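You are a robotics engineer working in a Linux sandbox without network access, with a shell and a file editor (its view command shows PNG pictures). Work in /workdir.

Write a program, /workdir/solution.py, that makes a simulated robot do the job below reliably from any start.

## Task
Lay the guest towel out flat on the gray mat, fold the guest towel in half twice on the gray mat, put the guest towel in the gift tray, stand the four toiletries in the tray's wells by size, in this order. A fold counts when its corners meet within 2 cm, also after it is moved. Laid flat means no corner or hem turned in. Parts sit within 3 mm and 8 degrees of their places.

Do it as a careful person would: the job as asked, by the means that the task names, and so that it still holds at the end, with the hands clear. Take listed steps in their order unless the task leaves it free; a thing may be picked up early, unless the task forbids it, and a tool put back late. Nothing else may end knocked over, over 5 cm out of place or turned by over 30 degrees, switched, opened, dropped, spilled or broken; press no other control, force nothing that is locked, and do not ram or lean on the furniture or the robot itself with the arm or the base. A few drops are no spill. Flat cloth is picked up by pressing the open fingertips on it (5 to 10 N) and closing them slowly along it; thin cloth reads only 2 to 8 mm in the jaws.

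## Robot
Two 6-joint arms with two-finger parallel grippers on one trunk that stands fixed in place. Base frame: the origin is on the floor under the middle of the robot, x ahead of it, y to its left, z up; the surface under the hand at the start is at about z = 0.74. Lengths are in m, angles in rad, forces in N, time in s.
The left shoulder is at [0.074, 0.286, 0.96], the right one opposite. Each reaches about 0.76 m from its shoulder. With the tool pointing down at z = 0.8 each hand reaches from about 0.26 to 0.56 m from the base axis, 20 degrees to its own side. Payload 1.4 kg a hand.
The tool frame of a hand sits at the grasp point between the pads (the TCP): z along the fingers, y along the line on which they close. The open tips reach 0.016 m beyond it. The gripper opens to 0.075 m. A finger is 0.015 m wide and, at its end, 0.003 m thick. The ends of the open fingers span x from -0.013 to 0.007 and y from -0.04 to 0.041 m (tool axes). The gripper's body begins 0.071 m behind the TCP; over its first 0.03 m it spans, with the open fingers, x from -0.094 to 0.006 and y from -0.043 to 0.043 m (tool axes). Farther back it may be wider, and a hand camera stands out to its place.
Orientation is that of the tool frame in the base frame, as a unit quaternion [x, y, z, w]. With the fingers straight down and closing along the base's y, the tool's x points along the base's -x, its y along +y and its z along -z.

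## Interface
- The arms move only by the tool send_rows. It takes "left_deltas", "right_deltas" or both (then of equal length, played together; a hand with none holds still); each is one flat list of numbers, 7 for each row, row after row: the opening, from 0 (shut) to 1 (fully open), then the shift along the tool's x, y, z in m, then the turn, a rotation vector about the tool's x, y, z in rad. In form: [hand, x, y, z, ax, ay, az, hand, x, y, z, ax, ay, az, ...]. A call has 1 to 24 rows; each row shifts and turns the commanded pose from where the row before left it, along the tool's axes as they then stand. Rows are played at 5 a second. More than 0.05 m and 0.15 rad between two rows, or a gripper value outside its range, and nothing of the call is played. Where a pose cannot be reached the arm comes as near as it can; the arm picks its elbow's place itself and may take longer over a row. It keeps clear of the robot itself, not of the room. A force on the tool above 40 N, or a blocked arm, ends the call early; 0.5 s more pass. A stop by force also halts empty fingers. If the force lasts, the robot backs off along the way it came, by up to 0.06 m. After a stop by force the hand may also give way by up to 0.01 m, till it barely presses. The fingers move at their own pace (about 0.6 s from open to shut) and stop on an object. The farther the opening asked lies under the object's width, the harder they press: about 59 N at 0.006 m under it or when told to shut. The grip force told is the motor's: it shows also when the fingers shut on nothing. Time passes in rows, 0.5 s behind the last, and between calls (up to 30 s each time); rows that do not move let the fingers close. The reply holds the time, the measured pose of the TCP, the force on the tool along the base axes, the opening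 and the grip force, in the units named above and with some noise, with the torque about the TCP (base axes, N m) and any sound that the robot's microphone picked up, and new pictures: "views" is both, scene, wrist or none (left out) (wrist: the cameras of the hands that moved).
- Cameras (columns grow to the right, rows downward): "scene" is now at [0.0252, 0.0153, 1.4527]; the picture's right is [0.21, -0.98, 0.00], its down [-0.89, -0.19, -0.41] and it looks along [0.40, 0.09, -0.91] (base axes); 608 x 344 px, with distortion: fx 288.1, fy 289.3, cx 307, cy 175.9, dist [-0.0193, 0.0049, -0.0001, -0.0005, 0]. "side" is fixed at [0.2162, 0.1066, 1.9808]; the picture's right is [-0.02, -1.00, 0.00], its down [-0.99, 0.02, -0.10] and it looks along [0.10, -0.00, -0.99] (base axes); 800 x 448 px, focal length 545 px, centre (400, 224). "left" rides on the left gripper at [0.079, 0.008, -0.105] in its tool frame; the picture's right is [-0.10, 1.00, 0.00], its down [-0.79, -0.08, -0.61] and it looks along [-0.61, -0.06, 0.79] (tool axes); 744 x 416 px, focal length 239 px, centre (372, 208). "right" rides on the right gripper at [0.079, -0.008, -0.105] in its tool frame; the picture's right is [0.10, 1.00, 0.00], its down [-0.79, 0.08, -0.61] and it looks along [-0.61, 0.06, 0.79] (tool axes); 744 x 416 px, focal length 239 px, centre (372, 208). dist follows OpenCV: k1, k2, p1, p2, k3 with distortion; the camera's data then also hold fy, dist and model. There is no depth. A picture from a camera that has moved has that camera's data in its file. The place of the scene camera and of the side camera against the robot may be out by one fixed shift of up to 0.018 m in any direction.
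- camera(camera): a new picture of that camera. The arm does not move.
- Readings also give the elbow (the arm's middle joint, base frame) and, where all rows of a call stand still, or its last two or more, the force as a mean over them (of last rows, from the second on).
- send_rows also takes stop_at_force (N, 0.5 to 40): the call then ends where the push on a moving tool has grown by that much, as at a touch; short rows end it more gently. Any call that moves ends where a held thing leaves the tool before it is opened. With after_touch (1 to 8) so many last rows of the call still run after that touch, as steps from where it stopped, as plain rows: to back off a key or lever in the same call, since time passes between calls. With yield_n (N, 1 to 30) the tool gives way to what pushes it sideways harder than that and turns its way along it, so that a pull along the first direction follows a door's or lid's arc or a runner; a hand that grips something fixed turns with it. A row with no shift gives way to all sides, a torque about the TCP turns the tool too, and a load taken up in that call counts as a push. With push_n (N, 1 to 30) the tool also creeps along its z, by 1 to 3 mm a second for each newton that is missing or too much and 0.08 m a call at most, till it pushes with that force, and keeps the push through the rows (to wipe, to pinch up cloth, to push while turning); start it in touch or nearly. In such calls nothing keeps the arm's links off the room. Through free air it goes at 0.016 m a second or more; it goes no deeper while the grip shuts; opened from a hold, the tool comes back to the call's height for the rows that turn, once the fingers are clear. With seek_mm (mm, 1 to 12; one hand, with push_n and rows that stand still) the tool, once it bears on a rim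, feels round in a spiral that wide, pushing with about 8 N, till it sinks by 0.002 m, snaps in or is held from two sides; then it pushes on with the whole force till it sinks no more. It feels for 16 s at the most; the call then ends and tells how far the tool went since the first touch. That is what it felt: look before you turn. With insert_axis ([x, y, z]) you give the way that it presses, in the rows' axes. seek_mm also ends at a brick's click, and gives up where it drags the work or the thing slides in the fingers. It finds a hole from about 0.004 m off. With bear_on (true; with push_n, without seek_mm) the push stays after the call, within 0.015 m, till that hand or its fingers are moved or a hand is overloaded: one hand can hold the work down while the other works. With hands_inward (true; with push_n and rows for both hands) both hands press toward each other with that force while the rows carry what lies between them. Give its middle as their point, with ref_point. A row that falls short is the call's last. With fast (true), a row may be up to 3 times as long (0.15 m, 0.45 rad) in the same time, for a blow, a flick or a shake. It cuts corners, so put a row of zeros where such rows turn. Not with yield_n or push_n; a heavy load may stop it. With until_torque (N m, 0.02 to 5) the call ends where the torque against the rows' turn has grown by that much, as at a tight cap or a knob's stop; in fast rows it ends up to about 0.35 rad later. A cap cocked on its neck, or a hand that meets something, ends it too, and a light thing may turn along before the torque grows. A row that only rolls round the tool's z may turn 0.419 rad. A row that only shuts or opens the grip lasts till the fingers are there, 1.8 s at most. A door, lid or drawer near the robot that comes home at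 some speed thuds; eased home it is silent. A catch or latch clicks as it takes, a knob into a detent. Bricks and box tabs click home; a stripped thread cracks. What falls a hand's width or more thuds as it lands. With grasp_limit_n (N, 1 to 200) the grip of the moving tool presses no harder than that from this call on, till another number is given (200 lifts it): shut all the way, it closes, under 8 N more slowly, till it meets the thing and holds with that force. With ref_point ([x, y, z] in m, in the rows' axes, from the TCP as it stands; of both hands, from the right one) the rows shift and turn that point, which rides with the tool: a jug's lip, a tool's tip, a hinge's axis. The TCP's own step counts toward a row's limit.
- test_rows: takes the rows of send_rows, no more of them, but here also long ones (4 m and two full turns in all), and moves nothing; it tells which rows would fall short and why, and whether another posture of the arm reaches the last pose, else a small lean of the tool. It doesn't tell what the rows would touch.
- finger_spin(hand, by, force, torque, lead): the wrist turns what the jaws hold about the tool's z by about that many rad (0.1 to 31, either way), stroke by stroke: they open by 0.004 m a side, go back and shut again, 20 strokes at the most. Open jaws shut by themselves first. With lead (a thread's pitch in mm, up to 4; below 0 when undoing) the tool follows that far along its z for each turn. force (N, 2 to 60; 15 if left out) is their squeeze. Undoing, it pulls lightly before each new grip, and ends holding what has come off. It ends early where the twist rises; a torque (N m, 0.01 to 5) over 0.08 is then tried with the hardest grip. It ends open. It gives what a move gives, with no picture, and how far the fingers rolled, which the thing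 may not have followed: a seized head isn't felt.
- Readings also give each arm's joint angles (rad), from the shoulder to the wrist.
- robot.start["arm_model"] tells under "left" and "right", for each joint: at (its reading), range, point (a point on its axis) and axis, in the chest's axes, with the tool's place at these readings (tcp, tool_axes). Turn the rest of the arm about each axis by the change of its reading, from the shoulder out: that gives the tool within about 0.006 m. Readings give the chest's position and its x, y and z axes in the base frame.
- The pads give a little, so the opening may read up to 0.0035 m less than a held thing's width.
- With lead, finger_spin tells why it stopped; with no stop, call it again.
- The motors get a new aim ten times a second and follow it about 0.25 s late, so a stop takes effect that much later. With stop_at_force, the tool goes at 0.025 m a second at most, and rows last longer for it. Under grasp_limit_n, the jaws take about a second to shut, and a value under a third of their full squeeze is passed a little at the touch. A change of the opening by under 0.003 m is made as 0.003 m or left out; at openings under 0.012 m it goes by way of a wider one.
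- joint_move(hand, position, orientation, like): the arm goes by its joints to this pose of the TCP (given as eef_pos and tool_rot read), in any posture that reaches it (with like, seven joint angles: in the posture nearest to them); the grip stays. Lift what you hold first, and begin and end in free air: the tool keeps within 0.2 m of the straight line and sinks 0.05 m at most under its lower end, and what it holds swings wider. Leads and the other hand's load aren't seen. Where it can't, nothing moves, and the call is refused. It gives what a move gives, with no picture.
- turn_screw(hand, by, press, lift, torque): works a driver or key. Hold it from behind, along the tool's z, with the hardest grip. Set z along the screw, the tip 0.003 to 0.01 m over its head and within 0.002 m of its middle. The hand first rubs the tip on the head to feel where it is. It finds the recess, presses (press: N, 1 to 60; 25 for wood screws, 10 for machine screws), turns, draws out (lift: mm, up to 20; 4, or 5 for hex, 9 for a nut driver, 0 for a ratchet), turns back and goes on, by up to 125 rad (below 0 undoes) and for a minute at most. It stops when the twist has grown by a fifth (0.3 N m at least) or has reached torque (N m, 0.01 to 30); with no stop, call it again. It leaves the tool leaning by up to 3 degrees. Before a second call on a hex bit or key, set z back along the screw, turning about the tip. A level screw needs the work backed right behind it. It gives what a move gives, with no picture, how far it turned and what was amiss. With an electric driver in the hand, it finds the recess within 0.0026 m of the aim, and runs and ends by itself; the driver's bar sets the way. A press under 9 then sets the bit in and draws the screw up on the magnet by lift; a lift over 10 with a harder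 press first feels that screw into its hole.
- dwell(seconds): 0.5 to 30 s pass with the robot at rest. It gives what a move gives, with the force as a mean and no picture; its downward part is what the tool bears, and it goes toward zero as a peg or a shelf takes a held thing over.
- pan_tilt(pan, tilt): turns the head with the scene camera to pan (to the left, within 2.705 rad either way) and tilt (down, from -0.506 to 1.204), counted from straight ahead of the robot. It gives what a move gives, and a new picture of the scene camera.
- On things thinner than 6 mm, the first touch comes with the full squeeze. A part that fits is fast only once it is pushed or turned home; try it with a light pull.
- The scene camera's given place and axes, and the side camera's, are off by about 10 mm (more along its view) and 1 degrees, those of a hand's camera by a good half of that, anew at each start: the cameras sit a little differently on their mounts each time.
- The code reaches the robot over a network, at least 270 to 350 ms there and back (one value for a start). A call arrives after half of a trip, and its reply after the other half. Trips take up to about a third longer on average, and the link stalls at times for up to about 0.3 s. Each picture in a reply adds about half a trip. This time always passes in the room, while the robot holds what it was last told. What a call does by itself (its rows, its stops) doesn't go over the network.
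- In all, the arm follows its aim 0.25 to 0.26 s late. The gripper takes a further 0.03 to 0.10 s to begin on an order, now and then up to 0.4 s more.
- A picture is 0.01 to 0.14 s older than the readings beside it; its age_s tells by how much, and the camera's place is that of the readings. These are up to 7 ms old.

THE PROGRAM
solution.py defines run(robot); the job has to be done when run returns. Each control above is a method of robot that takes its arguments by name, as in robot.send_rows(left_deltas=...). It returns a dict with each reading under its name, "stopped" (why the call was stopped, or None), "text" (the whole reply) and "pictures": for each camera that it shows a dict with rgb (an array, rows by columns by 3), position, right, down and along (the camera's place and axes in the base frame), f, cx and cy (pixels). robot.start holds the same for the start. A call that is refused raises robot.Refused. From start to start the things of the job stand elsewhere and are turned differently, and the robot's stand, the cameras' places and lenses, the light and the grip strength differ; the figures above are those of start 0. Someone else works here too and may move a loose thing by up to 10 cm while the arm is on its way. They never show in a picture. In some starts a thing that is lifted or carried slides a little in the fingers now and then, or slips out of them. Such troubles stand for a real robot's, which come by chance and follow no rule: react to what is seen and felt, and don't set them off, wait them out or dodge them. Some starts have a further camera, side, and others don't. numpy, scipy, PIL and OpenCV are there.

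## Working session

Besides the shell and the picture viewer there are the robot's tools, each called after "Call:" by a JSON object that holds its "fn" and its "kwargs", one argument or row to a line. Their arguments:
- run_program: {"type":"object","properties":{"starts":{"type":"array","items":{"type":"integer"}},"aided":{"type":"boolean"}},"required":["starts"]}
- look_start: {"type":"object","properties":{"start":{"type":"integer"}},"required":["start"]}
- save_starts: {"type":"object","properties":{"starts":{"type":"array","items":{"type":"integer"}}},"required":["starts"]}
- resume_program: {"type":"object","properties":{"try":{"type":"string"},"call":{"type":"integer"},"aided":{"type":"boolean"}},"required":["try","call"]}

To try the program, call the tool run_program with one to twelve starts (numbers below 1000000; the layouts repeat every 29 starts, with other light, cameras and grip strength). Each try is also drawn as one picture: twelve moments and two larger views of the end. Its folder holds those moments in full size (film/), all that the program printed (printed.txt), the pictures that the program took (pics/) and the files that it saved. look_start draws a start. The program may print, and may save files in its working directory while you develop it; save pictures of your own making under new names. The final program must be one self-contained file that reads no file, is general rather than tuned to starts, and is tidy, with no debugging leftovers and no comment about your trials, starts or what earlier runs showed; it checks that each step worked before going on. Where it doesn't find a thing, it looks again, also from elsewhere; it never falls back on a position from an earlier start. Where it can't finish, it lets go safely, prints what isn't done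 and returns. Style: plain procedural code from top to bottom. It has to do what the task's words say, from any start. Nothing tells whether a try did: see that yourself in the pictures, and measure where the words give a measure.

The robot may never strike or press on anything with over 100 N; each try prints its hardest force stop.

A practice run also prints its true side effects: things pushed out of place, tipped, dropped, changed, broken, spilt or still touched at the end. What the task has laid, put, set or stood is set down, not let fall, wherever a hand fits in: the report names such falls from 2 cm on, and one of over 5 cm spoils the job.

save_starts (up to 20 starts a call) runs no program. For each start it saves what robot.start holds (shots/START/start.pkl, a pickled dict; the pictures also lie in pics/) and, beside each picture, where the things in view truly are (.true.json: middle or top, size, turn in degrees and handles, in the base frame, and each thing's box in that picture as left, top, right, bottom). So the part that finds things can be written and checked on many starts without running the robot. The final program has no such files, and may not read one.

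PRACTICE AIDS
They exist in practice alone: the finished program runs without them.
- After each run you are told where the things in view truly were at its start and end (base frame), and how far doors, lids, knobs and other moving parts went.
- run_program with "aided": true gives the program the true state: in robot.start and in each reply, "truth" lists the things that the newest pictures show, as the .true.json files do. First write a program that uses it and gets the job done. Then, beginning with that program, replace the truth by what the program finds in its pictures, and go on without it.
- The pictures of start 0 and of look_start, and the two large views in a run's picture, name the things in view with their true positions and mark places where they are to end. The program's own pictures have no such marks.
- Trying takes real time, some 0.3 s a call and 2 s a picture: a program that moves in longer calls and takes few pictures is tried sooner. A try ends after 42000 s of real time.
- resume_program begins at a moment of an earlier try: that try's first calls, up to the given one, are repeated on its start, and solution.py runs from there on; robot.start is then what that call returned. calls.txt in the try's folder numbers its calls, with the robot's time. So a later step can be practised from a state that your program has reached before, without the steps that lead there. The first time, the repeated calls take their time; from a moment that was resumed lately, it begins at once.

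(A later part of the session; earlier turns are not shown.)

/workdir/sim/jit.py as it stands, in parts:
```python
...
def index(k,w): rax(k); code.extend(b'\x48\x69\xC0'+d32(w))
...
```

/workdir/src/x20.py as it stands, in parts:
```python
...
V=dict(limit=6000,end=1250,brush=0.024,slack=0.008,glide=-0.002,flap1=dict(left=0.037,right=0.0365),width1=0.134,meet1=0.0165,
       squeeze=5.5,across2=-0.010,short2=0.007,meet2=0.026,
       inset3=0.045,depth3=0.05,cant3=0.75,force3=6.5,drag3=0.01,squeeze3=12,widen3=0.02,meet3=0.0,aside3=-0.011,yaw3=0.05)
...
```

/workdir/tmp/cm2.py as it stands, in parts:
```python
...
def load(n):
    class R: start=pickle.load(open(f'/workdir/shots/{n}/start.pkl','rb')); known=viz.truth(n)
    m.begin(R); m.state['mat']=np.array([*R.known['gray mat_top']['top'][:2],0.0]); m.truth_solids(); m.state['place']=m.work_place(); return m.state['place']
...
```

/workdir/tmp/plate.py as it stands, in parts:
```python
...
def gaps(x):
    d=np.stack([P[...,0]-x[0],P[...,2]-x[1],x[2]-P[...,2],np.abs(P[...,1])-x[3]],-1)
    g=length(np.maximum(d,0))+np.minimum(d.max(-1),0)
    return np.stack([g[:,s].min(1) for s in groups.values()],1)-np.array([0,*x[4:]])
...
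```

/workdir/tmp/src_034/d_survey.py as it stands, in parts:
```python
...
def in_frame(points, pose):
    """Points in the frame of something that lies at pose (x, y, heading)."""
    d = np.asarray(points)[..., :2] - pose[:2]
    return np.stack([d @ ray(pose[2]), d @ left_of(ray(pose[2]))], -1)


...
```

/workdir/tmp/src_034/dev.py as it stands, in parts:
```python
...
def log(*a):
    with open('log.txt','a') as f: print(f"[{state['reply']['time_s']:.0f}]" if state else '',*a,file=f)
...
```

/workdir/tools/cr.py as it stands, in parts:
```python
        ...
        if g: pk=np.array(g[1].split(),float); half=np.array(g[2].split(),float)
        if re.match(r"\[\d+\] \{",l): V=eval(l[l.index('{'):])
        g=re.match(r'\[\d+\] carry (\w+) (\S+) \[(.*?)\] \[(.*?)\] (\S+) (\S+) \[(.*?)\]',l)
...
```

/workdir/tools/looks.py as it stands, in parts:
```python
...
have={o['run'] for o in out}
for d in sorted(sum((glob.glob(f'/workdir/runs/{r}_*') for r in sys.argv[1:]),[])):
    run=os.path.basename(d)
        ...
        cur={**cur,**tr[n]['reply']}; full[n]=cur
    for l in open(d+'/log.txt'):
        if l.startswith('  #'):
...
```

```bash
cd /workdir; ls -d tmp/src_* ; ls tmp/src_030* | head -30; for r in 030 032; do f=tmp/src_$r; [ -d $f ] && f=$f/i_fold.py; echo == $r; awk '/^def follow_hem/,/^def (slant_for|second_fold)/' $f | cut -c1-200; done; head -8 src/x16.py | cut -c1-250;  head -6 src/x17.py | cut -c1-250; head -6 src/x19.py | cut -c1-250
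```

```text
tmp/src_027
tmp/src_028
tmp/src_029
tmp/src_030
tmp/src_030b
tmp/src_032
tmp/src_032b
tmp/src_033
tmp/src_034
tmp/src_ctx10
tmp/src_ctx12
tmp/src_ctx7
tmp/src_ctx9
tmp/src_030:
a_base.py
b_move.py
c_see.py
d_survey.py
dev.py
e_tray.py
f_hand.py
g_towel.py
h_cloth.py
i_fold.py
j_things.py
k_wells.py
l_main.py
x10.py
x11.py
x12.py
x13.py
x14.py
x15.py
x16.py
x2.py
x3.py
x4.py
x5.py
x6.py
x7.py
x8.py
x9.py
xp.py
== 030
== 032
def follow_hem(ends, hands, limit, gap):
    """Let these hands follow their corners, and keep the two places a gap apart, so that the held hem isn't stretched."""
    for hand in hands:
        follow_corner(hand, ends[hand], limit)
    apart = ends["left"]["spot"] - ends["right"]["spot"]
    log("gap", length(apart) - gap)
    for hand, end in ends.items():
        end["spot"] = end["spot"] - SIDE[hand] * unit(apart) * (length(apart) - gap) / 2
    tw("hover")


def lay_on(ends, gap):
    """Line the held hem up with the corners below while the layers still slide on each other, then set it straight down."""
    follow_hem(ends, HANDS, 0.05, gap)
    for hand, end in ends.items():
        fit_turn(hand, end)
    for stop in ((0.034, 0.042, 0.3), (0.006, 0.058, 0.1)):
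        if not carry({h: [hover(end, *stop)] * 3 for h, end in ends.items()}, 0.015, "wrist"):
            return False
        follow_hem(ends, HANDS, 0.018, gap)
    move({h: [clamp_step(end, 0.0, UP * POISE, 3)] for h, end in ends.items()})
    for k in range(3):
        goals = {h: clamp_step(end, 0.0, UP * POISE)[:2] for h, end in ends.items()}
        off = {h: goal for h, goal in goals.items() if not k or length(goal[0] - measured(h)[0]) > 0.003}
        if not off or not correct(off, "wrist"):
            break
        follow_hem(ends, off, 0.018, gap)
    set_down(ends, POISE, 0.035)
    return True


def first_fold(rim):
    """Lift the near hem, which draws the far one within reach, and lay it on that."""
    near_left, near_right, _, _ = corners_of(rim)
    along = unit(near_left - near_right)
    ahead, grips, ends = -left_of(along), {}, {}

    def track_of(grip):
        return [hover(grip, *stop) for stop in ((0.0, 0.03, 0.3), (-0.02, 0.15, 0.2), (0.0, 0.11, 0.0), (0.04, 0.075, -0.3))]
    for hand, corner in (("right", near_right), ("left", near_left)):
        grips[hand] = clamp(corner - SIDE[hand] * along * INSET, ahead, -1, play=0.15)
        steady_tilt(hand, grips[hand], track_of)
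    if not take(grips, rim):
        return False
    gap = length(fingertip("left") - fingertip("right")) - V["slack"]
    if not carry({h: track_of(grip) + track_of(grip)[-1:] for h, grip in grips.items()}, 0.025, "wrist"):
        return False
    for hand, grip in grips.items():
        outward = SIDE[hand] * along
        ends[hand] = turned_over(grip, grip["spot"] + ahead * 0.135 + outward * INSET, outward, INSET + SIDE[hand] * V["glide"], V["flap1"][hand])
    return lay_on(ends, gap)


def slant_for(hand, end, height, slope, most, jaw):

DEV_VIEWS,DEV_SCENE,DEV_BOTH=None,None,'wrist'
def now(): return state['reply']['time_s']
def fake(): return 'fake' in os.getcwd()
def after(tag,z):
    park(HANDS); rim,shown=towel_outline(z); return rim,tw(tag)
def look_packet(tag,heading_,order,tray=False):
    rim,c=after(tag,0.772 if tray else 0.757); pose,half=packet_pose(rim,heading_); log('packet',pose,half)

DEV_VIEWS,DEV_SCENE,DEV_BOTH=None,None,None
V=dict(limit=6000,end=1000,brush=0.024,thin=0.001,slack=0.004,glide=0.002,flap1=dict(left=0.040,right=0.039),width1=0.134,meet1=0.015,
       squeeze=5.5,across2=-0.002,short2=0.006,meet2=0.024,rise4=0.0005,
       inset3=0.035,depth3=0.05,cant3=0.75,force3=6.5,drag3=0.01,squeeze3=12,widen3=0.02,meet3=0.0)
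COUNT={}

DEV_VIEWS,DEV_SCENE,DEV_BOTH=None,None,None
V=dict(limit=6000,end=900,brush=0.024,slack=0.008,glide=0.002,flap1=dict(left=0.034,right=0.0365),width1=0.134,meet1=0.0165,
       squeeze=5.5,across2=-0.010,short2=0.006,meet2=0.026,
       inset3=0.045,depth3=0.05,cant3=0.75,force3=6.5,drag3=0.01,squeeze3=12,widen3=0.02,meet3=0.0,aside3=-0.011,yaw3=0.05)
COUNT={}
```

```bash
cd /workdir; cat tmp/src_030/i_fold.py | sed -n 1,140p | cut -c1-220; awk '/^def set_down/,/^def (way_out|slip_out|open_hands)/' tmp/src_030/h_cloth.py | cut -c1-200; sed -n 8,100p src/x16.py | grep -n "first_fold\|V=\|dict(" | cut -c1-260
```

```text
# ---------------------------------------------------------------- folding

POISE, HANG = 0.028, 0.14


def laid_on(corner, target, inward, outward, side, inset, flap, layers, floor):
    """A grip as it lays its corner on a target near the corner below; so much cloth unrolls from the fingers."""
    end = landing(target - outward * inset, inward, side, flap, layers, floor)
    return {**end, "corner": corner, "outward": outward}


def turned_over(grip, corner, outward, inset, flap):
    """The grip as it lays its edge, turned over, on a corner that lies below."""
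    end = laid_on(corner, corner, -grip["inward"], outward, -grip["side"], inset, flap, grip["layers"], MAT_TOP + LAYER * grip["layers"])
    return {**end, "tilt": grip["tilt"], "jaw": grip["jaw"] + 0.015}


def follow_edge(hand, end):
    """Shift an edge's place with the hem below it, as the slanted hand's camera has just seen that."""
    corner = edge_near(seen(hand), end["corner"], -end["inward"], end["outward"], MAT_TOP + 0.003)
    log("edge", end["corner"], corner, fingertip(hand))
    tw("hover")
    if corner is not None:
        end.update(spot=end["spot"] + corner - end["corner"], corner=corner)


def follow_corners(ends, limit):
    """Shift the edges' places with the corners below them, as the hand cameras have just seen these."""
    for hand, end in ends.items():
        level = end["floor"] + 0.5 * (end["floor"] - ground(end["spot"])) - 0.002
        corner = corner_near(seen(hand), end["corner"], -end["inward"], end["outward"], level)
        log("far", hand, end["corner"], corner, (fingertip(hand)[:2] - (end["corner"] if corner is None else corner)) @ end["inward"], fingertip(hand)[2] - MAT_TOP)
        if corner is not None and length(corner - end["corner"]) < limit:
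            end.update(spot=end["spot"] + corner - end["corner"], corner=corner)
    tw("hover")


def lay_on(ends, stops, brush, first=0.05, rounds=3):
    """Line the held edges up with the corners below while the layers still slide on each other, then set them straight down."""
    follow_corners(ends, first)
    for hand, end in ends.items():
        fit_turn(hand, end)
    for stop in stops:
        if not carry({h: [hover(end, *stop)] * 3 for h, end in ends.items()}, 0.015, "wrist"):
            return False
        follow_corners(ends, 0.018)
    move({h: [clamp_step(end, 0.0, UP * POISE, 3)] for h, end in ends.items()})
    for k in range(rounds):
        goals = {h: clamp_step(end, 0.0, UP * POISE)[:2] for h, end in ends.items()}
        off = {h: goal for h, goal in goals.items() if not k or length(goal[0] - measured(h)[0]) > 0.003}
        if not off or not correct(off, "wrist"):
            break
        follow_corners({h: ends[h] for h in off}, 0.018)
    set_down(ends, POISE, brush)
    return True


def first_fold(rim):
    """Lift the near hem, which draws the far one within reach, and lay it on that."""
    near_left, near_right, far_right, far_left = corners_of(rim)
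    along = unit(near_left - near_right)
    ahead, grips, ends = -left_of(along), {}, {}

    def track_of(grip):
        return [hover(grip, *stop) for stop in ((0.0, 0.03, 0.3), (-0.02, 0.15, 0.2), (0.0, 0.11, 0.0), (0.04, 0.075, -0.3))]
    for hand, corner in (("right", near_right), ("left", near_left)):
        grips[hand] = clamp(corner - SIDE[hand] * along * V["inset"], ahead, -1, play=0.15)
        steady_tilt(hand, grips[hand], track_of)
    if not take(grips, rim) or not carry({h: track_of(grip) + track_of(grip)[-1:] for h, grip in grips.items()}, 0.025, "wrist"):
        return False
    for hand, grip in grips.items():
        outward = SIDE[hand] * along
        ends[hand] = turned_over(grip, grip["spot"] + ahead * 0.135 + outward * V["inset"], outward, V["inset"] - 0.003 - SIDE[hand] * V["pre"][hand], V["flap1"][hand])
    return lay_on(ends, ((0.034, 0.042, 0.3), (0.006, 0.058, 0.1)), 0.035)


def slant_for(hand, end, height, slope, most, jaw):
    """The largest cant with which a hand can set an edge down and slip out from under it."""
    cants = np.arange(most, 0.25, -0.05)
    tip, (yaw, _, tilt) = hover(end, 0.0, height, 0.0)
    axes = grip_axes(np.column_stack([np.full(len(cants), yaw), end["side"] * cants, np.full(len(cants), tilt)]))
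    lack = sum(shortfall(hand, tip + at(-end["inward"], slope) * out, axes, jaw) for out in (0.0, 0.5 * end["depth"], end["depth"] + 0.025))
    return cants[lack.argmin()]


def second_fold(rim):
    """Lay the strip's left end on its right one. The fingers roll over with it, so that its two layers stay together."""
    _, near_moves, moves, stays = corners_of(rim)[[1, 0, 3, 2]]
    along = unit(stays - moves)
    grip = clamp(moves + unit(near_moves - moves) * V["from2"], along, -1, V["depth2"], 2, play=0.15)
    flap = V["depth2"] - 0.01
    radius, high = (length(stays - moves) - grip["depth"] - flap) / 2, LONG / 2 - grip["depth"] + V["high2"]

    def track_of(grip):
        arc = ((0.7, 0.4), (1.1, 0.2), (1.5, 0.0), (1.85, -0.2), (2.15, -0.35))
        return [hover(grip, 0.012, 0.035, 0.5)] + [hover(grip, radius * (1 - np.cos(a)), high * np.sin(a), cant) for a, cant in arc]
    log("fold2", steady_tilt("left", grip, track_of))
    track = track_of(grip)
    if not take({"left": grip}, rim, V["squeeze"]) or not carry({"left": track + track[-1:]}, 0.025, "wrist"):
        return False
    end = turned_over(grip, stays, left_of(along), V["from2"] - 0.003 - V["across2"], flap + V["short2"])
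    follow_corners({"left": end}, 0.08)
    end["turn"] = np.array([grip["turn"][0], grip["turn"][1], 0.0])
    cant = slant_for("left", end, 0.016, 0.15, V["cant2"], V["jaw2"])
    if not carry({"left": [hover(end, 0.025, 0.075, 0.45)] * 2}, 0.015, "wrist"):
        return False
    follow_corners({"left": end}, 0.03)
    if not carry({"left": [hover(end, 0.004, 0.045, cant)] * 2}, 0.015, "wrist"):
        return False
    follow_edge("left", end)
    cant = slant_for("left", end, 0.016, 0.15, cant, V["jaw2"])
    move({"left": [air_step("left", *hover(end, 0.0, 0.027, cant), rows=3)]})
    for k in range(3):
        goal = air_step("left", *hover(end, 0.0, 0.027, cant))[:2]
        if k and length(goal[0] - measured("left")[0]) < 0.003 or not correct({"left": goal}, "wrist"):
            break
        follow_edge("left", end)
    tw("held2")
    slip_out("left", end, 0.011, 0.15)
    return True


def open_second(rim, pose, half):
    """Turn the folded towel's upper half back, so that it lies as a strip again."""
    inward = -ray(pose[2])
    grip = clamp(from_frame(half - [0, 0.027], pose), inward, 1, 0.045, 1, 0.15, MAT_TOP + 3 * LAYER)
    grip["rise"] = V["rise4"]
    end = landing(from_frame(half - [LONG + 0.015, 0.027], pose), -inward, -1, 0.035, 2)

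    def track_of(grip):
        return [hover(grip, *stop) for stop in ((0.01, 0.03, 0.5), (0.05, 0.09, 0.3), (0.14, 0.125, 0.0), (0.23, 0.09, -0.3))]
    steady_tilt("left", grip, track_of)
    fit_turn("left", end)
    if not take({"left": grip}, rim, 12) or not carry({"left": track_of(grip) + [hover(end, 0.0, 0.04, 0.3)]}, 0.025):
        return False
    poise({"left": end})
    set_down({"left": end}, 0.012, 0.03)
    return True
def set_down(grips, height=0.012, brush=0.0):
    """From their poise: pin the held edges, let them unroll, brush over them so far, and lift the hands off."""
    paths = {}
    for hand, grip in grips.items():
        (aim_p, aim_R), (p, R, _, _) = state["aim"][hand], clamp_step(grip, 0.0, UP * height)
        log("set", hand, measured(hand)[0] - p, grip["spot"], grip["turn"])
        off, twist = aim_p - p - UP * 0.002, aim_R @ R.T
        legs = [clamp_step(grip, 0.0, off, 4)]
        legs += [clamp_step(grip, jaw, off) for jaw in np.linspace(0.008 + grip["rise"], grip["jaw"], 8)]
        legs += [clamp_step(grip, grip["jaw"], off + UP * z, 2) for z in (0.0, 0.015)]
        tip, angles = clamp_pose(grip, grip["jaw"], *grip["turn"])
        tip = tip + off - at(grip["inward"] * brush, 0.0)
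        paths[hand] = [step(p, twist @ R, jaw, rows) for p, R, jaw, rows in legs]
        paths[hand] += [air_step(hand, tip + UP * z, angles, grip["jaw"], rows) for z, rows in ((0.015, 1 + int(brush / 0.01)), (0.03, 2), (0.07, 2))]
    if state.get("fine"):
        move({h: path[:10] for h, path in paths.items()}, views=DEV_VIEWS); tw("opened")
        paths = {h: path[10:] for h, path in paths.items()}
    move(paths)


def slip_out(hand, end, drop, slope):
18:FOLDS=[dict(depth2=0.05,squeeze=5.5,high2=0.005),dict(depth2=0.06,squeeze=5.5,high2=0.0),dict(depth2=0.05,squeeze=12,high2=0.005),dict(depth2=0.04,squeeze=5.5,high2=-0.01)]
22:    V=dict(way=-1,cant2=0.95,from2=0.027,jaw2=0.026,hands=['left'],hang=0.46,thin=0.0016*(v%2),rise4=(0.003,0.005)[v//2%2],short2=0.004,
23:           inset=0.02,flap1=dict(left=0.040,right=0.039),across2=-0.003,end=1060)
30:            glide=0.005*((v//3+cycle)%2); V.update(pre=dict(left=-glide,right=-glide))
37:            if not first_fold(rim): log('MISS'); let_go(); continue
```

```bash
cd /workdir; cat > tools/f1.py <<'E'
# f1.py RUNS : per first fold: hem lengths before / held / after, offsets
import sys,re,glob,numpy as np,pickle
rows=[]
for d in sorted(sum([glob.glob(f'/workdir/runs/{r}_*') for r in sys.argv[1:] if r[0].isdigit()],[])):
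    on=False; V={}
    for l in open(d+'/log.txt'):
        if l.startswith('  #'): continue
        if re.match(r"\[\d+\] \{",l): V=eval(l[l.index('{'):])
        g=re.match(r'\[(\d+)\] ([\w ]+) TOWEL (\[\[.*?\]\]) open \S+ top (\S+)',l)
        if g: c=np.array(eval(g[3]))*100
        if re.match(r'\[\d+\] FLAT',l) or (re.match(r'\[\d+\] flat',l)):
            on=True; c0=c; x=np.argsort(c0[:,0]); N=x[:2][np.argsort(c0[x[:2],1])]; F=x[2:][np.argsort(c0[x[2:],1])]; gaps=[]; w={}; sets={}; hv=None; fars=[]
        if not on: continue
        m=re.match(r'\[\d+\] gap (\S+)',l)
        if m: gaps.append(100*float(m[1]))
        m=re.match(r'\[\d+\] closed (\w+) \[.*?\] ([\d.]+)',l)
        if m: w[m[1]]=1000*float(m[2])
        m=re.match(r'\[\d+\] set (\w+) \[(.*?)\] \[(.*?)\] \[(.*?)\]',l)
        if m: sets[m[1]]=[np.array(m[k].split(),float) for k in (2,3,4)]
        if g and g[2]=='hover': hv=c
        if 'STATE' in l and 'halved' not in l: on=False
        if g and g[2]=='fold1':
            on=False
            if hv is None or len(sets)<2: continue
            L=lambda q,k:np.linalg.norm((q[k[0]]-q[k[1]])[:2])
            al=(c[F[0]]-c[F[1]])[:2]; al/=np.linalg.norm(al); M=np.array([al,[-al[1],al[0]]]).T
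            o=(c[N]-c[F])[:,:2]@M; oh=(hv[N]-hv[F])[:,:2]@M; mv=(c[F]-hv[F])[:,:2]@M
            rows.append(dict(d=d[-4:],t=int(g[1]),V=V,o=o,oh=oh,mv=mv,w=w,sets=sets,gap=gaps[-1] if gaps else 0,near0=L(c0,N),far0=L(c0,F),nearh=L(hv,N),farh=L(hv,F),near1=L(c,N),far1=L(c,F),z=c[N,2]-74.13,zh=hv[N,2]-74.13,top=float(g[4])*100-74.13,c=c,hv=hv,N=N,F=F))
            if '-q' not in sys.argv: r=rows[-1]; print(r['d'],'%4d'%r['t'],'sl%d'%(1000*V.get('slack',0)),'gap%+.1f'%r['gap'],'near %.1f %.1f %.1f far %.1f %.1f %.1f'%(r['near0'],r['nearh'],r['near1'],r['far0'],r['farh'],r['far1']),'held R%+.1f %+.1f L%+.1f %+.1f'%tuple(oh.ravel()),'end R%+.1f %+.1f L%+.1f %+.1f'%tuple(o.ravel()),'z %.1f %.1f top %.1f'%(*r['z'],r['top']),'w %.1f %.1f'%(w['right'],w['left']),'tilt %.2f %.2f'%(sets['right'][2][1],sets['left'][2][1]))
pickle.dump(rows,open('/workdir/tmp/f1.pkl','wb'))
E
python tools/f1.py 033 034 | cut -c1-190
```

```text
3481  235 sl8 gap-0.1 near 36.4 33.6 35.4 far 37.6 37.6 37.0 held R-1.4 -3.5 L+2.6 -2.9 end R-0.0 -0.5 L+1.6 +0.4 z 1.7 1.8 top 2.2 w 3.6 3.6 tilt 0.55 0.00
3511  204 sl8 gap+0.0 near 36.4 34.9 36.1 far 37.7 37.5 37.5 held R-0.6 -2.4 L+2.0 -3.2 end R-0.6 +0.7 L+0.8 +0.5 z 0.8 1.6 top 2.2 w 2.9 4.8 tilt 0.40 0.00
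3511  575 sl8 gap+0.0 near 36.8 34.6 35.6 far 37.4 37.3 37.3 held R-1.4 -2.5 L+1.3 -2.0 end R-0.6 +1.4 L+1.2 +1.5 z 0.5 1.6 top 2.1 w 2.9 2.9 tilt 0.30 0.00
3542  420 sl8 gap+0.2 near 36.8 34.9 34.8 far 37.5 37.6 37.2 held R-1.4 -3.2 L+1.3 -2.9 end R-0.3 -0.4 L+2.1 -0.2 z 1.4 1.8 top 2.3 w 4.3 4.3 tilt 0.40 0.00
3542  808 sl8 gap-0.0 near 37.0 34.4 34.5 far 37.2 37.5 37.2 held R-1.4 -3.1 L+1.7 -2.4 end R-0.7 +0.6 L+2.0 +0.7 z 0.8 1.8 top 2.6 w 2.9 2.9 tilt 0.50 0.00
3573  208 sl8 gap+0.0 near 36.7 33.9 35.6 far 37.7 37.5 36.7 held R-1.3 -3.1 L+2.3 -3.0 end R+0.1 -0.3 L+1.2 +1.3 z 0.8 1.3 top 2.2 w 3.8 4.8 tilt 0.40 0.00
3573  437 sl8 gap-0.1 near 37.0 35.1 35.3 far 37.8 37.5 37.0 held R-1.6 -2.9 L+0.8 -3.2 end R-0.9 +0.2 L+0.8 +0.0 z 1.7 1.5 top 2.7 w 3.6 4.8 tilt 0.30 0.00
3603  284 sl8 gap+0.0 near 37.2 35.2 35.9 far 37.6 37.3 36.7 held R-0.4 -3.6 L+1.7 -3.2 end R-0.1 -0.4 L+0.7 +0.3 z 0.8 1.5 top 2.1 w 5.1 4.8 tilt 0.15 0.00
3603  866 sl8 gap-0.0 near 37.2 34.4 35.8 far 37.5 37.6 37.2 held R-1.2 -3.4 L+2.0 -2.8 end R-0.2 +0.2 L+1.2 +1.5 z 0.8 0.2 top 2.1 w 3.8 3.2 tilt 0.15 0.00
3634  209 sl8 gap-0.0 near 37.0 35.9 34.9 far 37.4 37.4 37.1 held R-0.6 -3.3 L+0.9 -3.3 end R-0.9 +1.1 L+1.3 -0.1 z 0.6 1.3 top 2.2 w 3.6 4.0 tilt 0.10 0.00
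3634  665 sl8 gap-0.0 near 37.2 34.7 36.0 far 37.7 37.6 37.5 held R-1.1 -3.8 L+1.8 -3.4 end R-0.7 +0.2 L+0.8 -0.2 z 0.8 1.5 top 2.2 w 7.2 4.4 tilt 0.10 0.00
3665  254 sl8 gap+0.0 near 36.5 34.1 35.5 far 37.5 37.6 37.6 held R-1.3 -2.4 L+2.2 -2.7 end R-0.4 -0.2 L+1.7 +0.9 z 1.1 0.7 top 2.2 w 2.4 3.4 tilt 0.45 0.00
3695  184 sl8 gap+0.1 near 36.7 33.8 35.9 far 37.7 37.3 37.1 held R-1.2 -3.5 L+2.3 -3.3 end R-0.2 -0.5 L+1.0 -0.7 z 1.0 1.5 top 2.2 w 3.4 4.9 tilt 0.45 0.00
3695  819 sl8 gap-0.0 near 36.6 34.3 35.2 far 37.6 37.4 37.4 held R-1.6 -3.3 L+1.5 -3.0 end R-0.9 -0.1 L+1.3 +0.5 z 1.9 0.7 top 2.6 w 4.2 4.4 tilt 0.35 0.00
3726  208 sl8 gap+0.0 near 36.5 33.9 35.6 far 37.6 37.6 37.0 held R-1.5 -3.0 L+2.2 -3.3 end R-0.6 +0.3 L+0.8 +0.0 z 1.4 1.7 top 2.3 w 3.5 5.5 tilt 0.40 0.00
3757  210 sl8 gap+0.1 near 37.1 35.8 35.3 far 37.6 37.6 36.9 held R-0.6 -3.5 L+1.3 -3.1 end R-0.3 +0.3 L+1.3 +0.7 z 0.8 1.7 top 2.2 w 5.0 4.8 tilt 0.10 0.00
3757  846 sl8 gap-0.0 near 36.9 33.8 35.4 far 37.5 37.5 36.9 held R-2.3 -2.8 L+1.4 -3.4 end R-0.8 +0.7 L+0.7 +0.5 z 1.2 1.1 top 2.6 w 4.6 4.8 tilt 0.10 0.00
3788  214 sl8 gap-0.0 near 36.5 34.7 34.8 far 37.5 37.6 37.3 held R-0.7 -2.3 L+2.2 -3.2 end R-1.4 +0.9 L+1.1 +0.6 z 1.6 1.5 top 2.8 w 4.8 5.2 tilt 0.65 0.00
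3788  525 sl8 gap+0.0 near 36.6 34.2 35.7 far 37.5 37.3 36.7 held R-2.5 -3.5 L+0.6 -2.8 end R-0.3 -0.2 L+0.7 -0.2 z 1.2 1.4 top 2.4 w 4.4 7.0 tilt 0.55 0.00
3818  264 sl8 gap+0.0 near 36.6 34.6 36.1 far 37.6 37.4 37.7 held R-1.1 -3.1 L+1.7 -3.2 end R-0.7 +0.1 L+0.9 -0.2 z 1.3 2.0 top 2.2 w 4.3 6.2 tilt 0.40 0.00
3818  802 sl8 gap+0.1 near 36.7 34.5 35.1 far 37.8 37.3 37.1 held R-1.0 -2.9 L+1.8 -2.2 end R-0.4 -0.2 L+1.6 +0.7 z 2.1 2.0 top 2.9 w 2.7 5.1 tilt 0.40 0.00
3849  220 sl8 gap+0.2 near 36.5 33.7 35.5 far 37.4 37.4 37.4 held R-1.8 -2.9 L+2.0 -3.5 end R-0.9 +0.1 L+1.0 -0.1 z 1.7 1.6 top 2.3 w 2.9 3.6 tilt 0.65 0.00
3849  625 sl4 gap+0.0 near 36.8 34.2 35.4 far 37.6 37.6 37.4 held R-1.7 -3.4 L+1.7 -3.5 end R-1.5 +0.7 L+0.5 +0.4 z 0.8 0.7 top 2.3 w 3.5 2.8 tilt 0.65 0.00
3880  394 sl4 gap+0.1 near 36.6 35.4 35.1 far 37.7 37.4 36.5 held R-1.1 -3.4 L+0.9 -3.6 end R-1.0 -0.3 L+0.4 -0.1 z 1.8 1.2 top 2.6 w 4.6 4.3 tilt 0.20 0.00
3880  944 sl8 gap+0.0 near 36.4 35.1 35.5 far 37.6 37.4 36.6 held R-2.0 -3.5 L+0.3 -3.7 end R-1.0 +1.1 L+0.1 -0.8 z 0.5 1.4 top 2.5 w 3.0 5.0 tilt 0.25 0.00
3910  215 sl4 gap+0.0 near 36.6 33.7 36.2 far 37.7 37.3 37.6 held R-1.5 -2.7 L+2.0 -3.4 end R-0.3 -0.2 L+1.0 -0.6 z 1.3 1.3 top 2.3 w 2.5 3.6 tilt 0.65 0.00
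3910  684 sl8 gap+0.2 near 36.8 34.8 35.8 far 37.4 37.7 37.0 held R-1.5 -3.2 L+1.3 -2.8 end R-0.6 +1.3 L+0.7 -0.0 z 0.5 2.0 top 2.9 w 2.6 4.3 tilt 0.55 0.00
3910 1211 sl4 gap+0.2 near 36.8 35.4 34.9 far 37.7 37.6 37.1 held R-1.1 -2.8 L+1.0 -2.7 end R-0.9 +1.1 L+1.3 +1.0 z 1.2 1.6 top 2.2 w 4.6 4.6 tilt 0.55 0.00
3941  166 sl8 gap+0.0 near 36.8 34.5 35.5 far 37.7 37.5 37.3 held R-1.3 -2.4 L+1.7 -3.8 end R-1.0 +0.5 L+0.8 -0.6 z 1.0 1.8 top 2.2 w 5.2 6.3 tilt 0.30 0.00
3941  669 sl4 gap+0.1 near 36.6 36.1 36.3 far 37.7 37.7 37.2 held R-1.2 -3.6 L+0.4 -3.8 end R-0.9 +0.5 L+0.0 -1.1 z 0.6 1.8 top 2.8 w 4.4 4.4 tilt 0.35 0.00
3941 1099 sl8 gap-0.1 near 37.2 35.5 34.8 far 37.5 37.7 37.3 held R-1.3 -3.1 L+0.9 -2.6 end R-1.1 +0.6 L+1.4 +0.6 z 1.4 2.2 top 3.5 w 4.4 2.6 tilt 0.50 0.00
3972  222 sl8 gap+0.0 near 35.7 33.3 34.2 far 37.5 37.5 37.1 held R-1.7 -3.3 L+2.5 -3.3 end R-1.8 +0.9 L+1.1 -1.0 z 1.5 3.0 top 3.0 w 3.8 4.1 tilt 0.60 0.00
3972  586 sl4 gap+0.1 near 36.8 35.0 36.6 far 37.8 37.4 37.4 held R-1.2 -3.0 L+1.3 -3.5 end R-0.7 +1.2 L+0.2 -0.4 z 0.9 1.1 top 2.6 w 2.4 4.9 tilt 0.65 0.00
3972  978 sl8 gap+0.0 near 36.7 34.4 35.0 far 37.5 37.4 37.6 held R-1.8 -3.2 L+1.2 -3.7 end R-1.4 +0.3 L+1.3 -0.5 z 2.0 1.0 top 2.4 w 5.9 3.5 tilt 0.65 0.00
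3973  170 sl4 gap-0.0 near 36.7 35.2 36.0 far 37.7 37.5 37.2 held R-0.8 -3.5 L+1.5 -3.4 end R-0.2 +0.4 L+1.0 +0.1 z 1.4 1.6 top 2.2 w 4.3 6.2 tilt 0.15 0.00
3973  781 sl8 gap-0.0 near 37.0 34.1 35.9 far 37.5 37.3 37.1 held R-2.1 -2.4 L+1.1 -3.1 end R-0.8 +0.0 L+0.3 -0.8 z 1.3 2.0 top 2.2 w 3.7 2.5 tilt 0.15 0.00
3973 1084 sl4 gap+0.0 near 36.9 35.7 36.1 far 37.4 37.4 37.2 held R-1.2 -3.3 L+0.5 -2.8 end R-0.8 +0.8 L+0.4 +0.2 z 0.7 1.1 top 2.2 w 5.3 4.7 tilt 0.10 0.00
4005  217 sl4 gap-0.0 near 36.7 35.5 35.1 far 37.5 37.6 36.9 held R-1.2 -3.4 L+0.9 -3.7 end R-1.1 +1.1 L+0.8 -0.4 z 1.2 1.3 top 2.6 w 5.0 4.4 tilt 0.40 0.00
4005  762 sl8 gap+0.0 near 36.7 34.2 34.7 far 37.5 37.5 37.1 held R-2.1 -2.3 L+1.2 -2.9 end R-1.7 +0.8 L+0.7 -0.5 z 2.1 2.2 top 2.8 w 2.5 2.9 tilt 0.25 0.00
4005  991 sl4 gap-0.1 near 36.8 34.9 35.9 far 37.6 37.6 37.5 held R-1.2 -2.9 L+1.4 -3.5 end R-1.1 +1.1 L+0.5 +0.1 z 0.6 0.9 top 2.1 w 5.0 4.0 tilt 0.40 0.00
4041  229 sl8 gap-0.2 near 37.0 34.9 35.0 far 37.7 37.6 37.5 held R-1.4 -4.2 L+1.4 -3.7 end R-1.6 +0.9 L+0.9 -0.8 z 0.6 2.1 top 2.2 w 7.0 4.2 tilt 0.60 0.00
4041 1050 sl4 gap+0.1 near 36.9 33.9 35.6 far 37.7 37.6 37.6 held R-2.7 -3.2 L+1.0 -3.2 end R-1.5 -0.0 L+0.5 -0.7 z 1.9 1.7 top 2.3 w 3.4 3.0 tilt 0.60 0.00
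4073  201 sl8 gap-0.1 near 37.3 35.0 35.3 far 37.2 37.7 37.1 held R-1.5 -3.1 L+1.2 -3.2 end R-1.1 +0.7 L+0.7 +0.1 z 0.7 0.8 top 2.4 w 6.5 2.6 tilt 0.25 0.00
4073  552 sl4 gap-0.0 near 36.7 34.4 36.0 far 37.8 37.6 37.5 held R-2.4 -3.5 L+0.8 -3.5 end R-1.4 +0.9 L+0.3 -0.8 z 0.5 1.3 top 2.6 w 4.7 3.9 tilt 0.35 0.00
4104  767 sl4 gap+0.0 near 37.4 35.1 35.7 far 37.3 37.0 37.5 held R-1.5 -2.6 L+0.4 -2.4 end R-0.9 -0.1 L+0.9 -0.2 z 2.3 1.6 top 2.8 w 4.9 4.7 tilt 0.75 0.00
4104 1050 sl8 gap-0.0 near 36.2 34.3 35.3 far 37.7 37.4 37.0 held R-1.4 -3.3 L+1.7 -3.2 end R-1.0 -0.3 L+0.7 +0.1 z 2.0 0.8 top 2.6 w 2.5 4.7 tilt 0.60 0.00
4138  313 sl4 gap-0.0 near 36.6 34.7 36.6 far 37.5 37.5 37.4 held R-1.3 -3.3 L+1.5 -3.1 end R+0.1 -0.6 L+0.8 +0.5 z 1.2 0.7 top 2.2 w 2.9 5.4 tilt 0.40 0.00
4138  862 sl8 gap+0.0 near 36.7 34.8 33.2 far 37.7 37.7 36.9 held R-1.8 -3.5 L+1.1 -3.6 end R-1.1 -1.1 L+2.6 +0.7 z 1.6 1.0 top 2.8 w 4.3 4.7 tilt 0.35 0.00
4138 1253 sl4 gap+0.0 near 36.7 34.5 35.8 far 37.3 37.6 37.4 held R-1.9 -3.4 L+1.2 -3.9 end R-1.1 -0.2 L+0.5 -0.2 z 1.5 0.8 top 2.2 w 4.7 5.4 tilt 0.50 0.00
4172  210 sl8 gap+0.1 near 36.3 33.1 34.1 far 37.4 37.3 37.1 held R-2.8 -2.3 L+1.4 -3.6 end R-2.4 +0.9 L+0.7 -1.4 z 0.6 2.1 top 2.4 w 5.6 3.6 tilt 0.65 0.00
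4172  533 sl4 gap-0.0 near 34.1 32.5 34.5 far 37.1 37.2 37.0 held R-3.1 -2.8 L+1.6 -4.4 end R-2.0 +1.2 L+0.6 -0.9 z 1.1 0.9 top 2.4 w 2.4 5.3 tilt 0.65 0.00
```

```bash
cd /workdir; for d in runs/034_*; do awk '/\] carry /{on=1; s=""; n=0} on&&/^  #/&&/send_rows/{ if (match($0,/ w0\.[0-9]+ g[0-9.]+/)) { w=substr($0,RSTART+2,RLENGTH-2); split(w,a," g"); split($2,t,"="); if (a[1]<0.04) s=s sprintf(" %d:%.1f/%.0f",t[2]%100,a[1]*1000,a[2]) } } on&&/after tray TOWEL/{print substr(FILENAME,15,4) s; on=0} /STATE askew/{on=0}' $d/log.txt; done | cut -c1-220
```

```text
3849 38:23.2/3 40:16.0/8 43:12.6/8 47:12.2/5 50:12.2/5 54:9.7/19 56:9.7/19 58:30.2/0
3880 84:22.8/1 86:17.2/7 89:14.2/8 93:13.9/7 96:13.9/7 99:14.2/7 1:13.9/8 4:34.3/0
3910 6:23.7/2 7:17.7/5 11:11.8/7 15:11.7/6 17:11.7/6 21:11.8/6 23:11.7/6 26:31.9/1
3941 52:24.1/2 53:14.4/8 57:11.1/11 61:11.1/10 64:10.7/11 67:10.7/10 69:10.7/10 72:30.7/0
3941 58:24.1/0 60:13.7/10 63:10.4/14 68:10.4/13 70:10.4/12 73:10.4/14 76:10.4/13 78:30.3/0
3941 88:24.1/2 89:20.7/5 92:18.1/10 98:11.8/9 0:11.8/8 3:11.8/6 6:11.5/5 8:31.4/0
3973 61:23.2/3 63:19.5/8 66:16.4/10 71:11.2/8 73:11.2/8 77:11.2/8 79:10.9/8 82:31.0/0
3973 81:22.9/2 83:14.6/8 86:10.9/11 91:10.9/11 94:10.9/10 97:10.9/10 99:10.9/10 2:31.3/0
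4005 83:23.3/2 85:16.0/9 88:10.1/16 93:10.1/16 95:10.1/15 98:10.1/16 1:10.1/15 3:30.4/0
4041 57:24.5/2 59:12.9/5 62:9.1/6 66:9.1/6 68:9.1/6 71:9.1/6 74:9.1/6 76:29.1/0
4104 40:24.8/2 42:19.3/4 43:19.3/4 46:13.1/4 51:13.1/4 53:13.1/4 56:12.2/7 59:12.2/6 61:32.0/0
4138 0:23.4/3 2:19.1/9 5:15.8/9 10:15.1/8 13:15.1/7 16:14.4/9 18:14.4/8 21:34.2/0
```

```bash
cd /workdir; cat > tools/cs.py <<'E'
# cs.py RUNS : per carry: corner positions relative to the fingertips (in the hand's frame: along fingers, across closing) at nipped / over4 / opened
import sys,re,glob,numpy as np,pickle
sys.path.insert(0,'/workdir'); import solution as m
def trace(d):
    tr=[]
    with open(d+'/trace.pkl','rb') as f:
        while True:
            try: tr.append(pickle.load(f))
            except EOFError: return tr
for d in sorted(sum([glob.glob(f'/workdir/runs/{r}_*') for r in sys.argv[1:] if r[0].isdigit()],[])):
    order=None; on=False
    for l in open(d+'/log.txt'):
        if l.startswith('  #'): continue
        g=re.match(r'\[\d+\] packet \[(.*?)\] \[(.*?)\]',l)
        if g: pk=np.array(g[1].split(),float)
        g=re.match(r'\[\d+\] carry (\w+) (\S+) \[(.*?)\] \[(.*?)\] (\S+) (\S+) \[(.*?)\]',l)
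        if g: on=True; b=m.in_frame(last[:,:2],pk); s=f'{d[-4:]} mat '+' '.join('%+.1f'%x for x in 100*(b-b[0])[1:,0])
        g=re.match(r'\[\d+\] hanging (\S+)',l)
        if g and on: s+=' w%.1f'%(1000*float(g[1]))
        g=re.match(r'\[(\d+)\] ([\w ]+) TOWEL (\[\[.*?\]\]) open',l)
        if 'STATE askew' in l: on=False
        if not g: continue
        c=np.array(eval(g[3]))
        if g[2]=='fold1':
            y=np.argsort(c[:,1]); R=y[:2][np.argsort(c[y[:2],2])]; L=y[2:][np.argsort(c[y[2:],2])]; order=[L[0],L[1],R[1],R[0]][::-1]
        if order is None: continue
        last=c=c[order]
        if g[2]=='over4' and on: s+=' | hung z '+' '.join('%+.1f'%x for x in 100*(c-c[0])[1:,2])+' d '+' '.join('%.1f'%x for x in 100*np.linalg.norm((c-c[0])[1:,:2],axis=1))
        if g[2]=='after tray' and on:
            o=m.in_frame(c[:,:2],pk); on=False
            print(s,'| tray %+.1f %+.1f %+.1f'%tuple(100*(o-o[0])[1:,0]),'z',np.round(100*(c[:,2]-.7565),1))
E
python tools/cs.py 033 034
```

```text
3511 mat -0.5 +0.3 -1.4 | hung z +1.5 +2.6 +3.4 d 1.2 0.4 0.2 | tray +0.9 +1.8 +0.4 z [0.2 0.7 1.6 2.1]
3573 mat -0.8 +0.4 -1.2 | hung z +1.8 +3.4 +3.7 d 0.9 2.5 2.1 | tray +1.4 +2.4 +1.1 z [0.2 0.8 1.4 2.1]
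3603 mat -0.0 +0.6 -0.4 | hung z +1.6 +3.1 +5.3 d 0.4 1.1 1.3 | tray +0.7 +0.9 +0.6 z [0.2 0.8 1.5 3.5]
3634 mat -0.8 +0.0 -0.7 | hung z -0.1 +1.2 +3.9 d 1.9 1.1 2.6 | tray +0.9 +2.0 +1.7 z [0.2 0.5 0.4 1.8]
3634 mat -0.8 +0.4 -1.4 | hung z +0.3 +4.1 +4.2 d 1.2 2.0 1.1 | tray +1.1 +2.3 +1.3 z [0.2 0.2 2.3 2.6]
3695 mat -0.2 +0.5 -1.5 | hung z +1.1 +3.5 +3.4 d 0.8 0.5 0.5 | tray +1.9 +2.6 +0.8 z [0.2 0.3 1.2 1.8]
3788 mat -0.2 +0.7 -0.2 | hung z -1.1 +12.5 +15.6 d 10.7 16.9 16.3 | tray +6.7 -1.6 +0.8 z [3.1 3.8 2.3 4.9]
3818 mat -0.6 +0.8 -0.6 | hung z +0.4 +0.7 +3.0 d 0.7 0.6 0.9 | tray +0.8 +2.4 +1.7 z [0.2 0.7 0.5 2.2]
3849 mat -0.3 +1.4 -0.1 w12.6 | hung z +1.9 +1.6 +3.7 d 2.0 1.6 1.3 | tray +0.9 +2.6 +1.4 z [0.2 0.8 0.3 1.9]
3880 mat -1.0 +0.1 -1.6 w14.2 | hung z +3.3 +4.9 +4.3 d 0.5 1.2 0.3 | tray -0.2 +0.7 -1.1 z [0.2 2.7 3.5 3.7]
3910 mat -0.2 +1.1 -0.8 w11.8 | hung z +1.0 +4.4 +3.7 d 1.4 0.8 0.5 | tray +0.2 +2.3 +0.4 z [0.2 0.8 2.5 2.9]
3941 mat -1.0 +0.3 -1.2 w11.1 | hung z +0.4 +0.9 +2.3 d 1.4 0.5 2.1 | tray -0.5 +1.2 +0.1 z [0.2 0.8 0.6 2. ]
3941 mat -0.9 +0.5 -1.8 w10.4 | hung z +1.6 +3.4 +2.9 d 1.6 1.0 1.0 | tray +1.2 +2.3 +0.2 z [0.2 1.  2.5 2.4]
3941 mat -0.8 +0.1 -1.3 w18.1 | hung z +1.3 +1.2 +4.0 d 0.7 0.1 0.8 | tray +0.7 +2.4 +1.8 z [0.2 0.7 0.6 2.1]
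3973 mat -0.1 +0.2 -1.0 w16.4 | hung z +2.0 +3.5 +3.8 d 0.9 1.6 1.7 | tray +1.4 +2.2 +1.6 z [0.2 0.3 0.7 1.3]
3973 mat -0.6 -0.0 -1.9 w10.9 | hung z +0.2 +2.5 +1.9 d 1.6 1.9 2.2 | tray -0.0 +1.6 +0.4 z [0.2 0.7 1.7 2.5]
4005 mat -1.0 +0.2 -1.3 w10.1 | hung z +0.2 +2.8 +3.0 d 2.4 2.1 1.8 | tray +0.8 +2.5 +1.5 z [0.2 0.7 1.5 2.2]
4041 mat -1.2 +0.1 -1.6 w9.1 | hung z +16.2 +17.3 +18.5 d 3.1 4.0 3.7 | tray +13.9 +14.9 +14.9 z [1.3 0.2 0.5 1.1]
4104 mat -1.0 +0.5 -1.4 w13.1 | hung z +1.2 +2.4 +3.1 d 0.4 1.6 0.9 | tray +0.5 +2.0 +0.9 z [0.2 0.9 0.9 1.8]
4138 mat +0.1 +0.3 -0.4 w15.8 | hung z +1.1 +4.1 +4.9 d 0.7 2.6 2.1 | tray +0.8 +1.2 +0.6 z [0.2 1.1 2.3 3.5]
```

```bash
cd /workdir; python tools/cr.py 032 depth3 force3 inset3 squeeze3 | cut -c1-200
```

```text
3132 l+1 0.05 6.5 0.03 12 dz+1.0 cant0.21 scoop+1.1 F12 | dz+0.4 w20.0 F8 | h3.3 c0.65 sl0.75 w15.3 | al +0.4 +0.2 +0.0 ac +0.6 +0.6 +1.4 span 3.0
3195 l+1 0.05 12 0.03 200 dz+0.0 cant0.21 scoop+0.1 F15 | dz+3.5 w8.4 F6 | h3.4 c0.61 sl1.1 w7.0 | al +8.2 +9.2 +9.1 ac +4.3 +4.4 +4.7 span 12.1
3227 l+1 0.06 12 0.03 12 dz-1.6 cant0.19 scoop-1.9 F14 | dz-0.5 w19.2 F4 | h3.2 c0.77 sl0.75 w14.7 | al +0.9 +0.5 +0.9 ac +0.9 +0.9 +1.2 span 2.1
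3258 l-1 0.05 6.5 0.045 200 dz-0.5 cant0.21 scoop-0.4 F8 | dz-0.8 w14.6 F1 | h2.6 c0.75 sl0.45 w9.5 | al +1.7 +1.7 +1.5 ac -0.3 -0.1 +1.1 span 3.7
3290 l+1 0.06 6.5 0.045 12 dz-0.3 cant0.19 scoop-0.7 F11 | dz-0.8 w20.6 F6 | h3.3 c0.72 sl1.1 w17.8 | al +19.3 +19.9 +20.4 ac +10.7 +8.6 +8.5 span 25.2
3352 l+1 0.06 12 0.045 200 dz+1.0 cant0.20 scoop+0.6 F15 | dz+1.5 w10.1 F5 | h3.0 c0.70 sl1.1 w9.4 | al -0.1 +0.5 +0.5 ac -0.6 -0.3 -0.2 span 3.4
3384 l+1 0.05 6.5 0.03 12 dz+3.1 cant0.21 scoop+3.0 F10 | dz+1.7 w20.5 F12 | h3.4 c0.71 sl0.75 w14.2 | al +1.0 +1.0 +1.8 ac -0.1 +0.0 +0.2 span 2.1
3384 l+1 0.06 12 0.03 12 dz+2.0 cant0.19 scoop+1.7 F15 | dz+2.8 w19.4 F6 | h3.4 c0.75 sl0.75 w14.0 | al +0.7 +1.3 +1.3 ac +0.7 +1.1 +1.6 span 3.2
3415 l+1 0.06 6.5 0.03 200 dz+1.1 cant0.20 scoop+0.6 F10 | dz+6.4 w12.0 F5 | h2.7 c0.74 sl0.45 w11.1 | al +0.9 +0.6 +1.0 ac +0.3 +0.3 +1.0 span 2.4
3447 l-1 0.05 12 0.03 200 dz-1.3 cant0.20 scoop-1.0 F13 | dz+1.4 w11.0 F5 | h3.0 c0.74 sl0.45 w9.1 | al +1.2 +1.0 +0.6 ac -0.6 -0.5 +0.1 span 2.2
```

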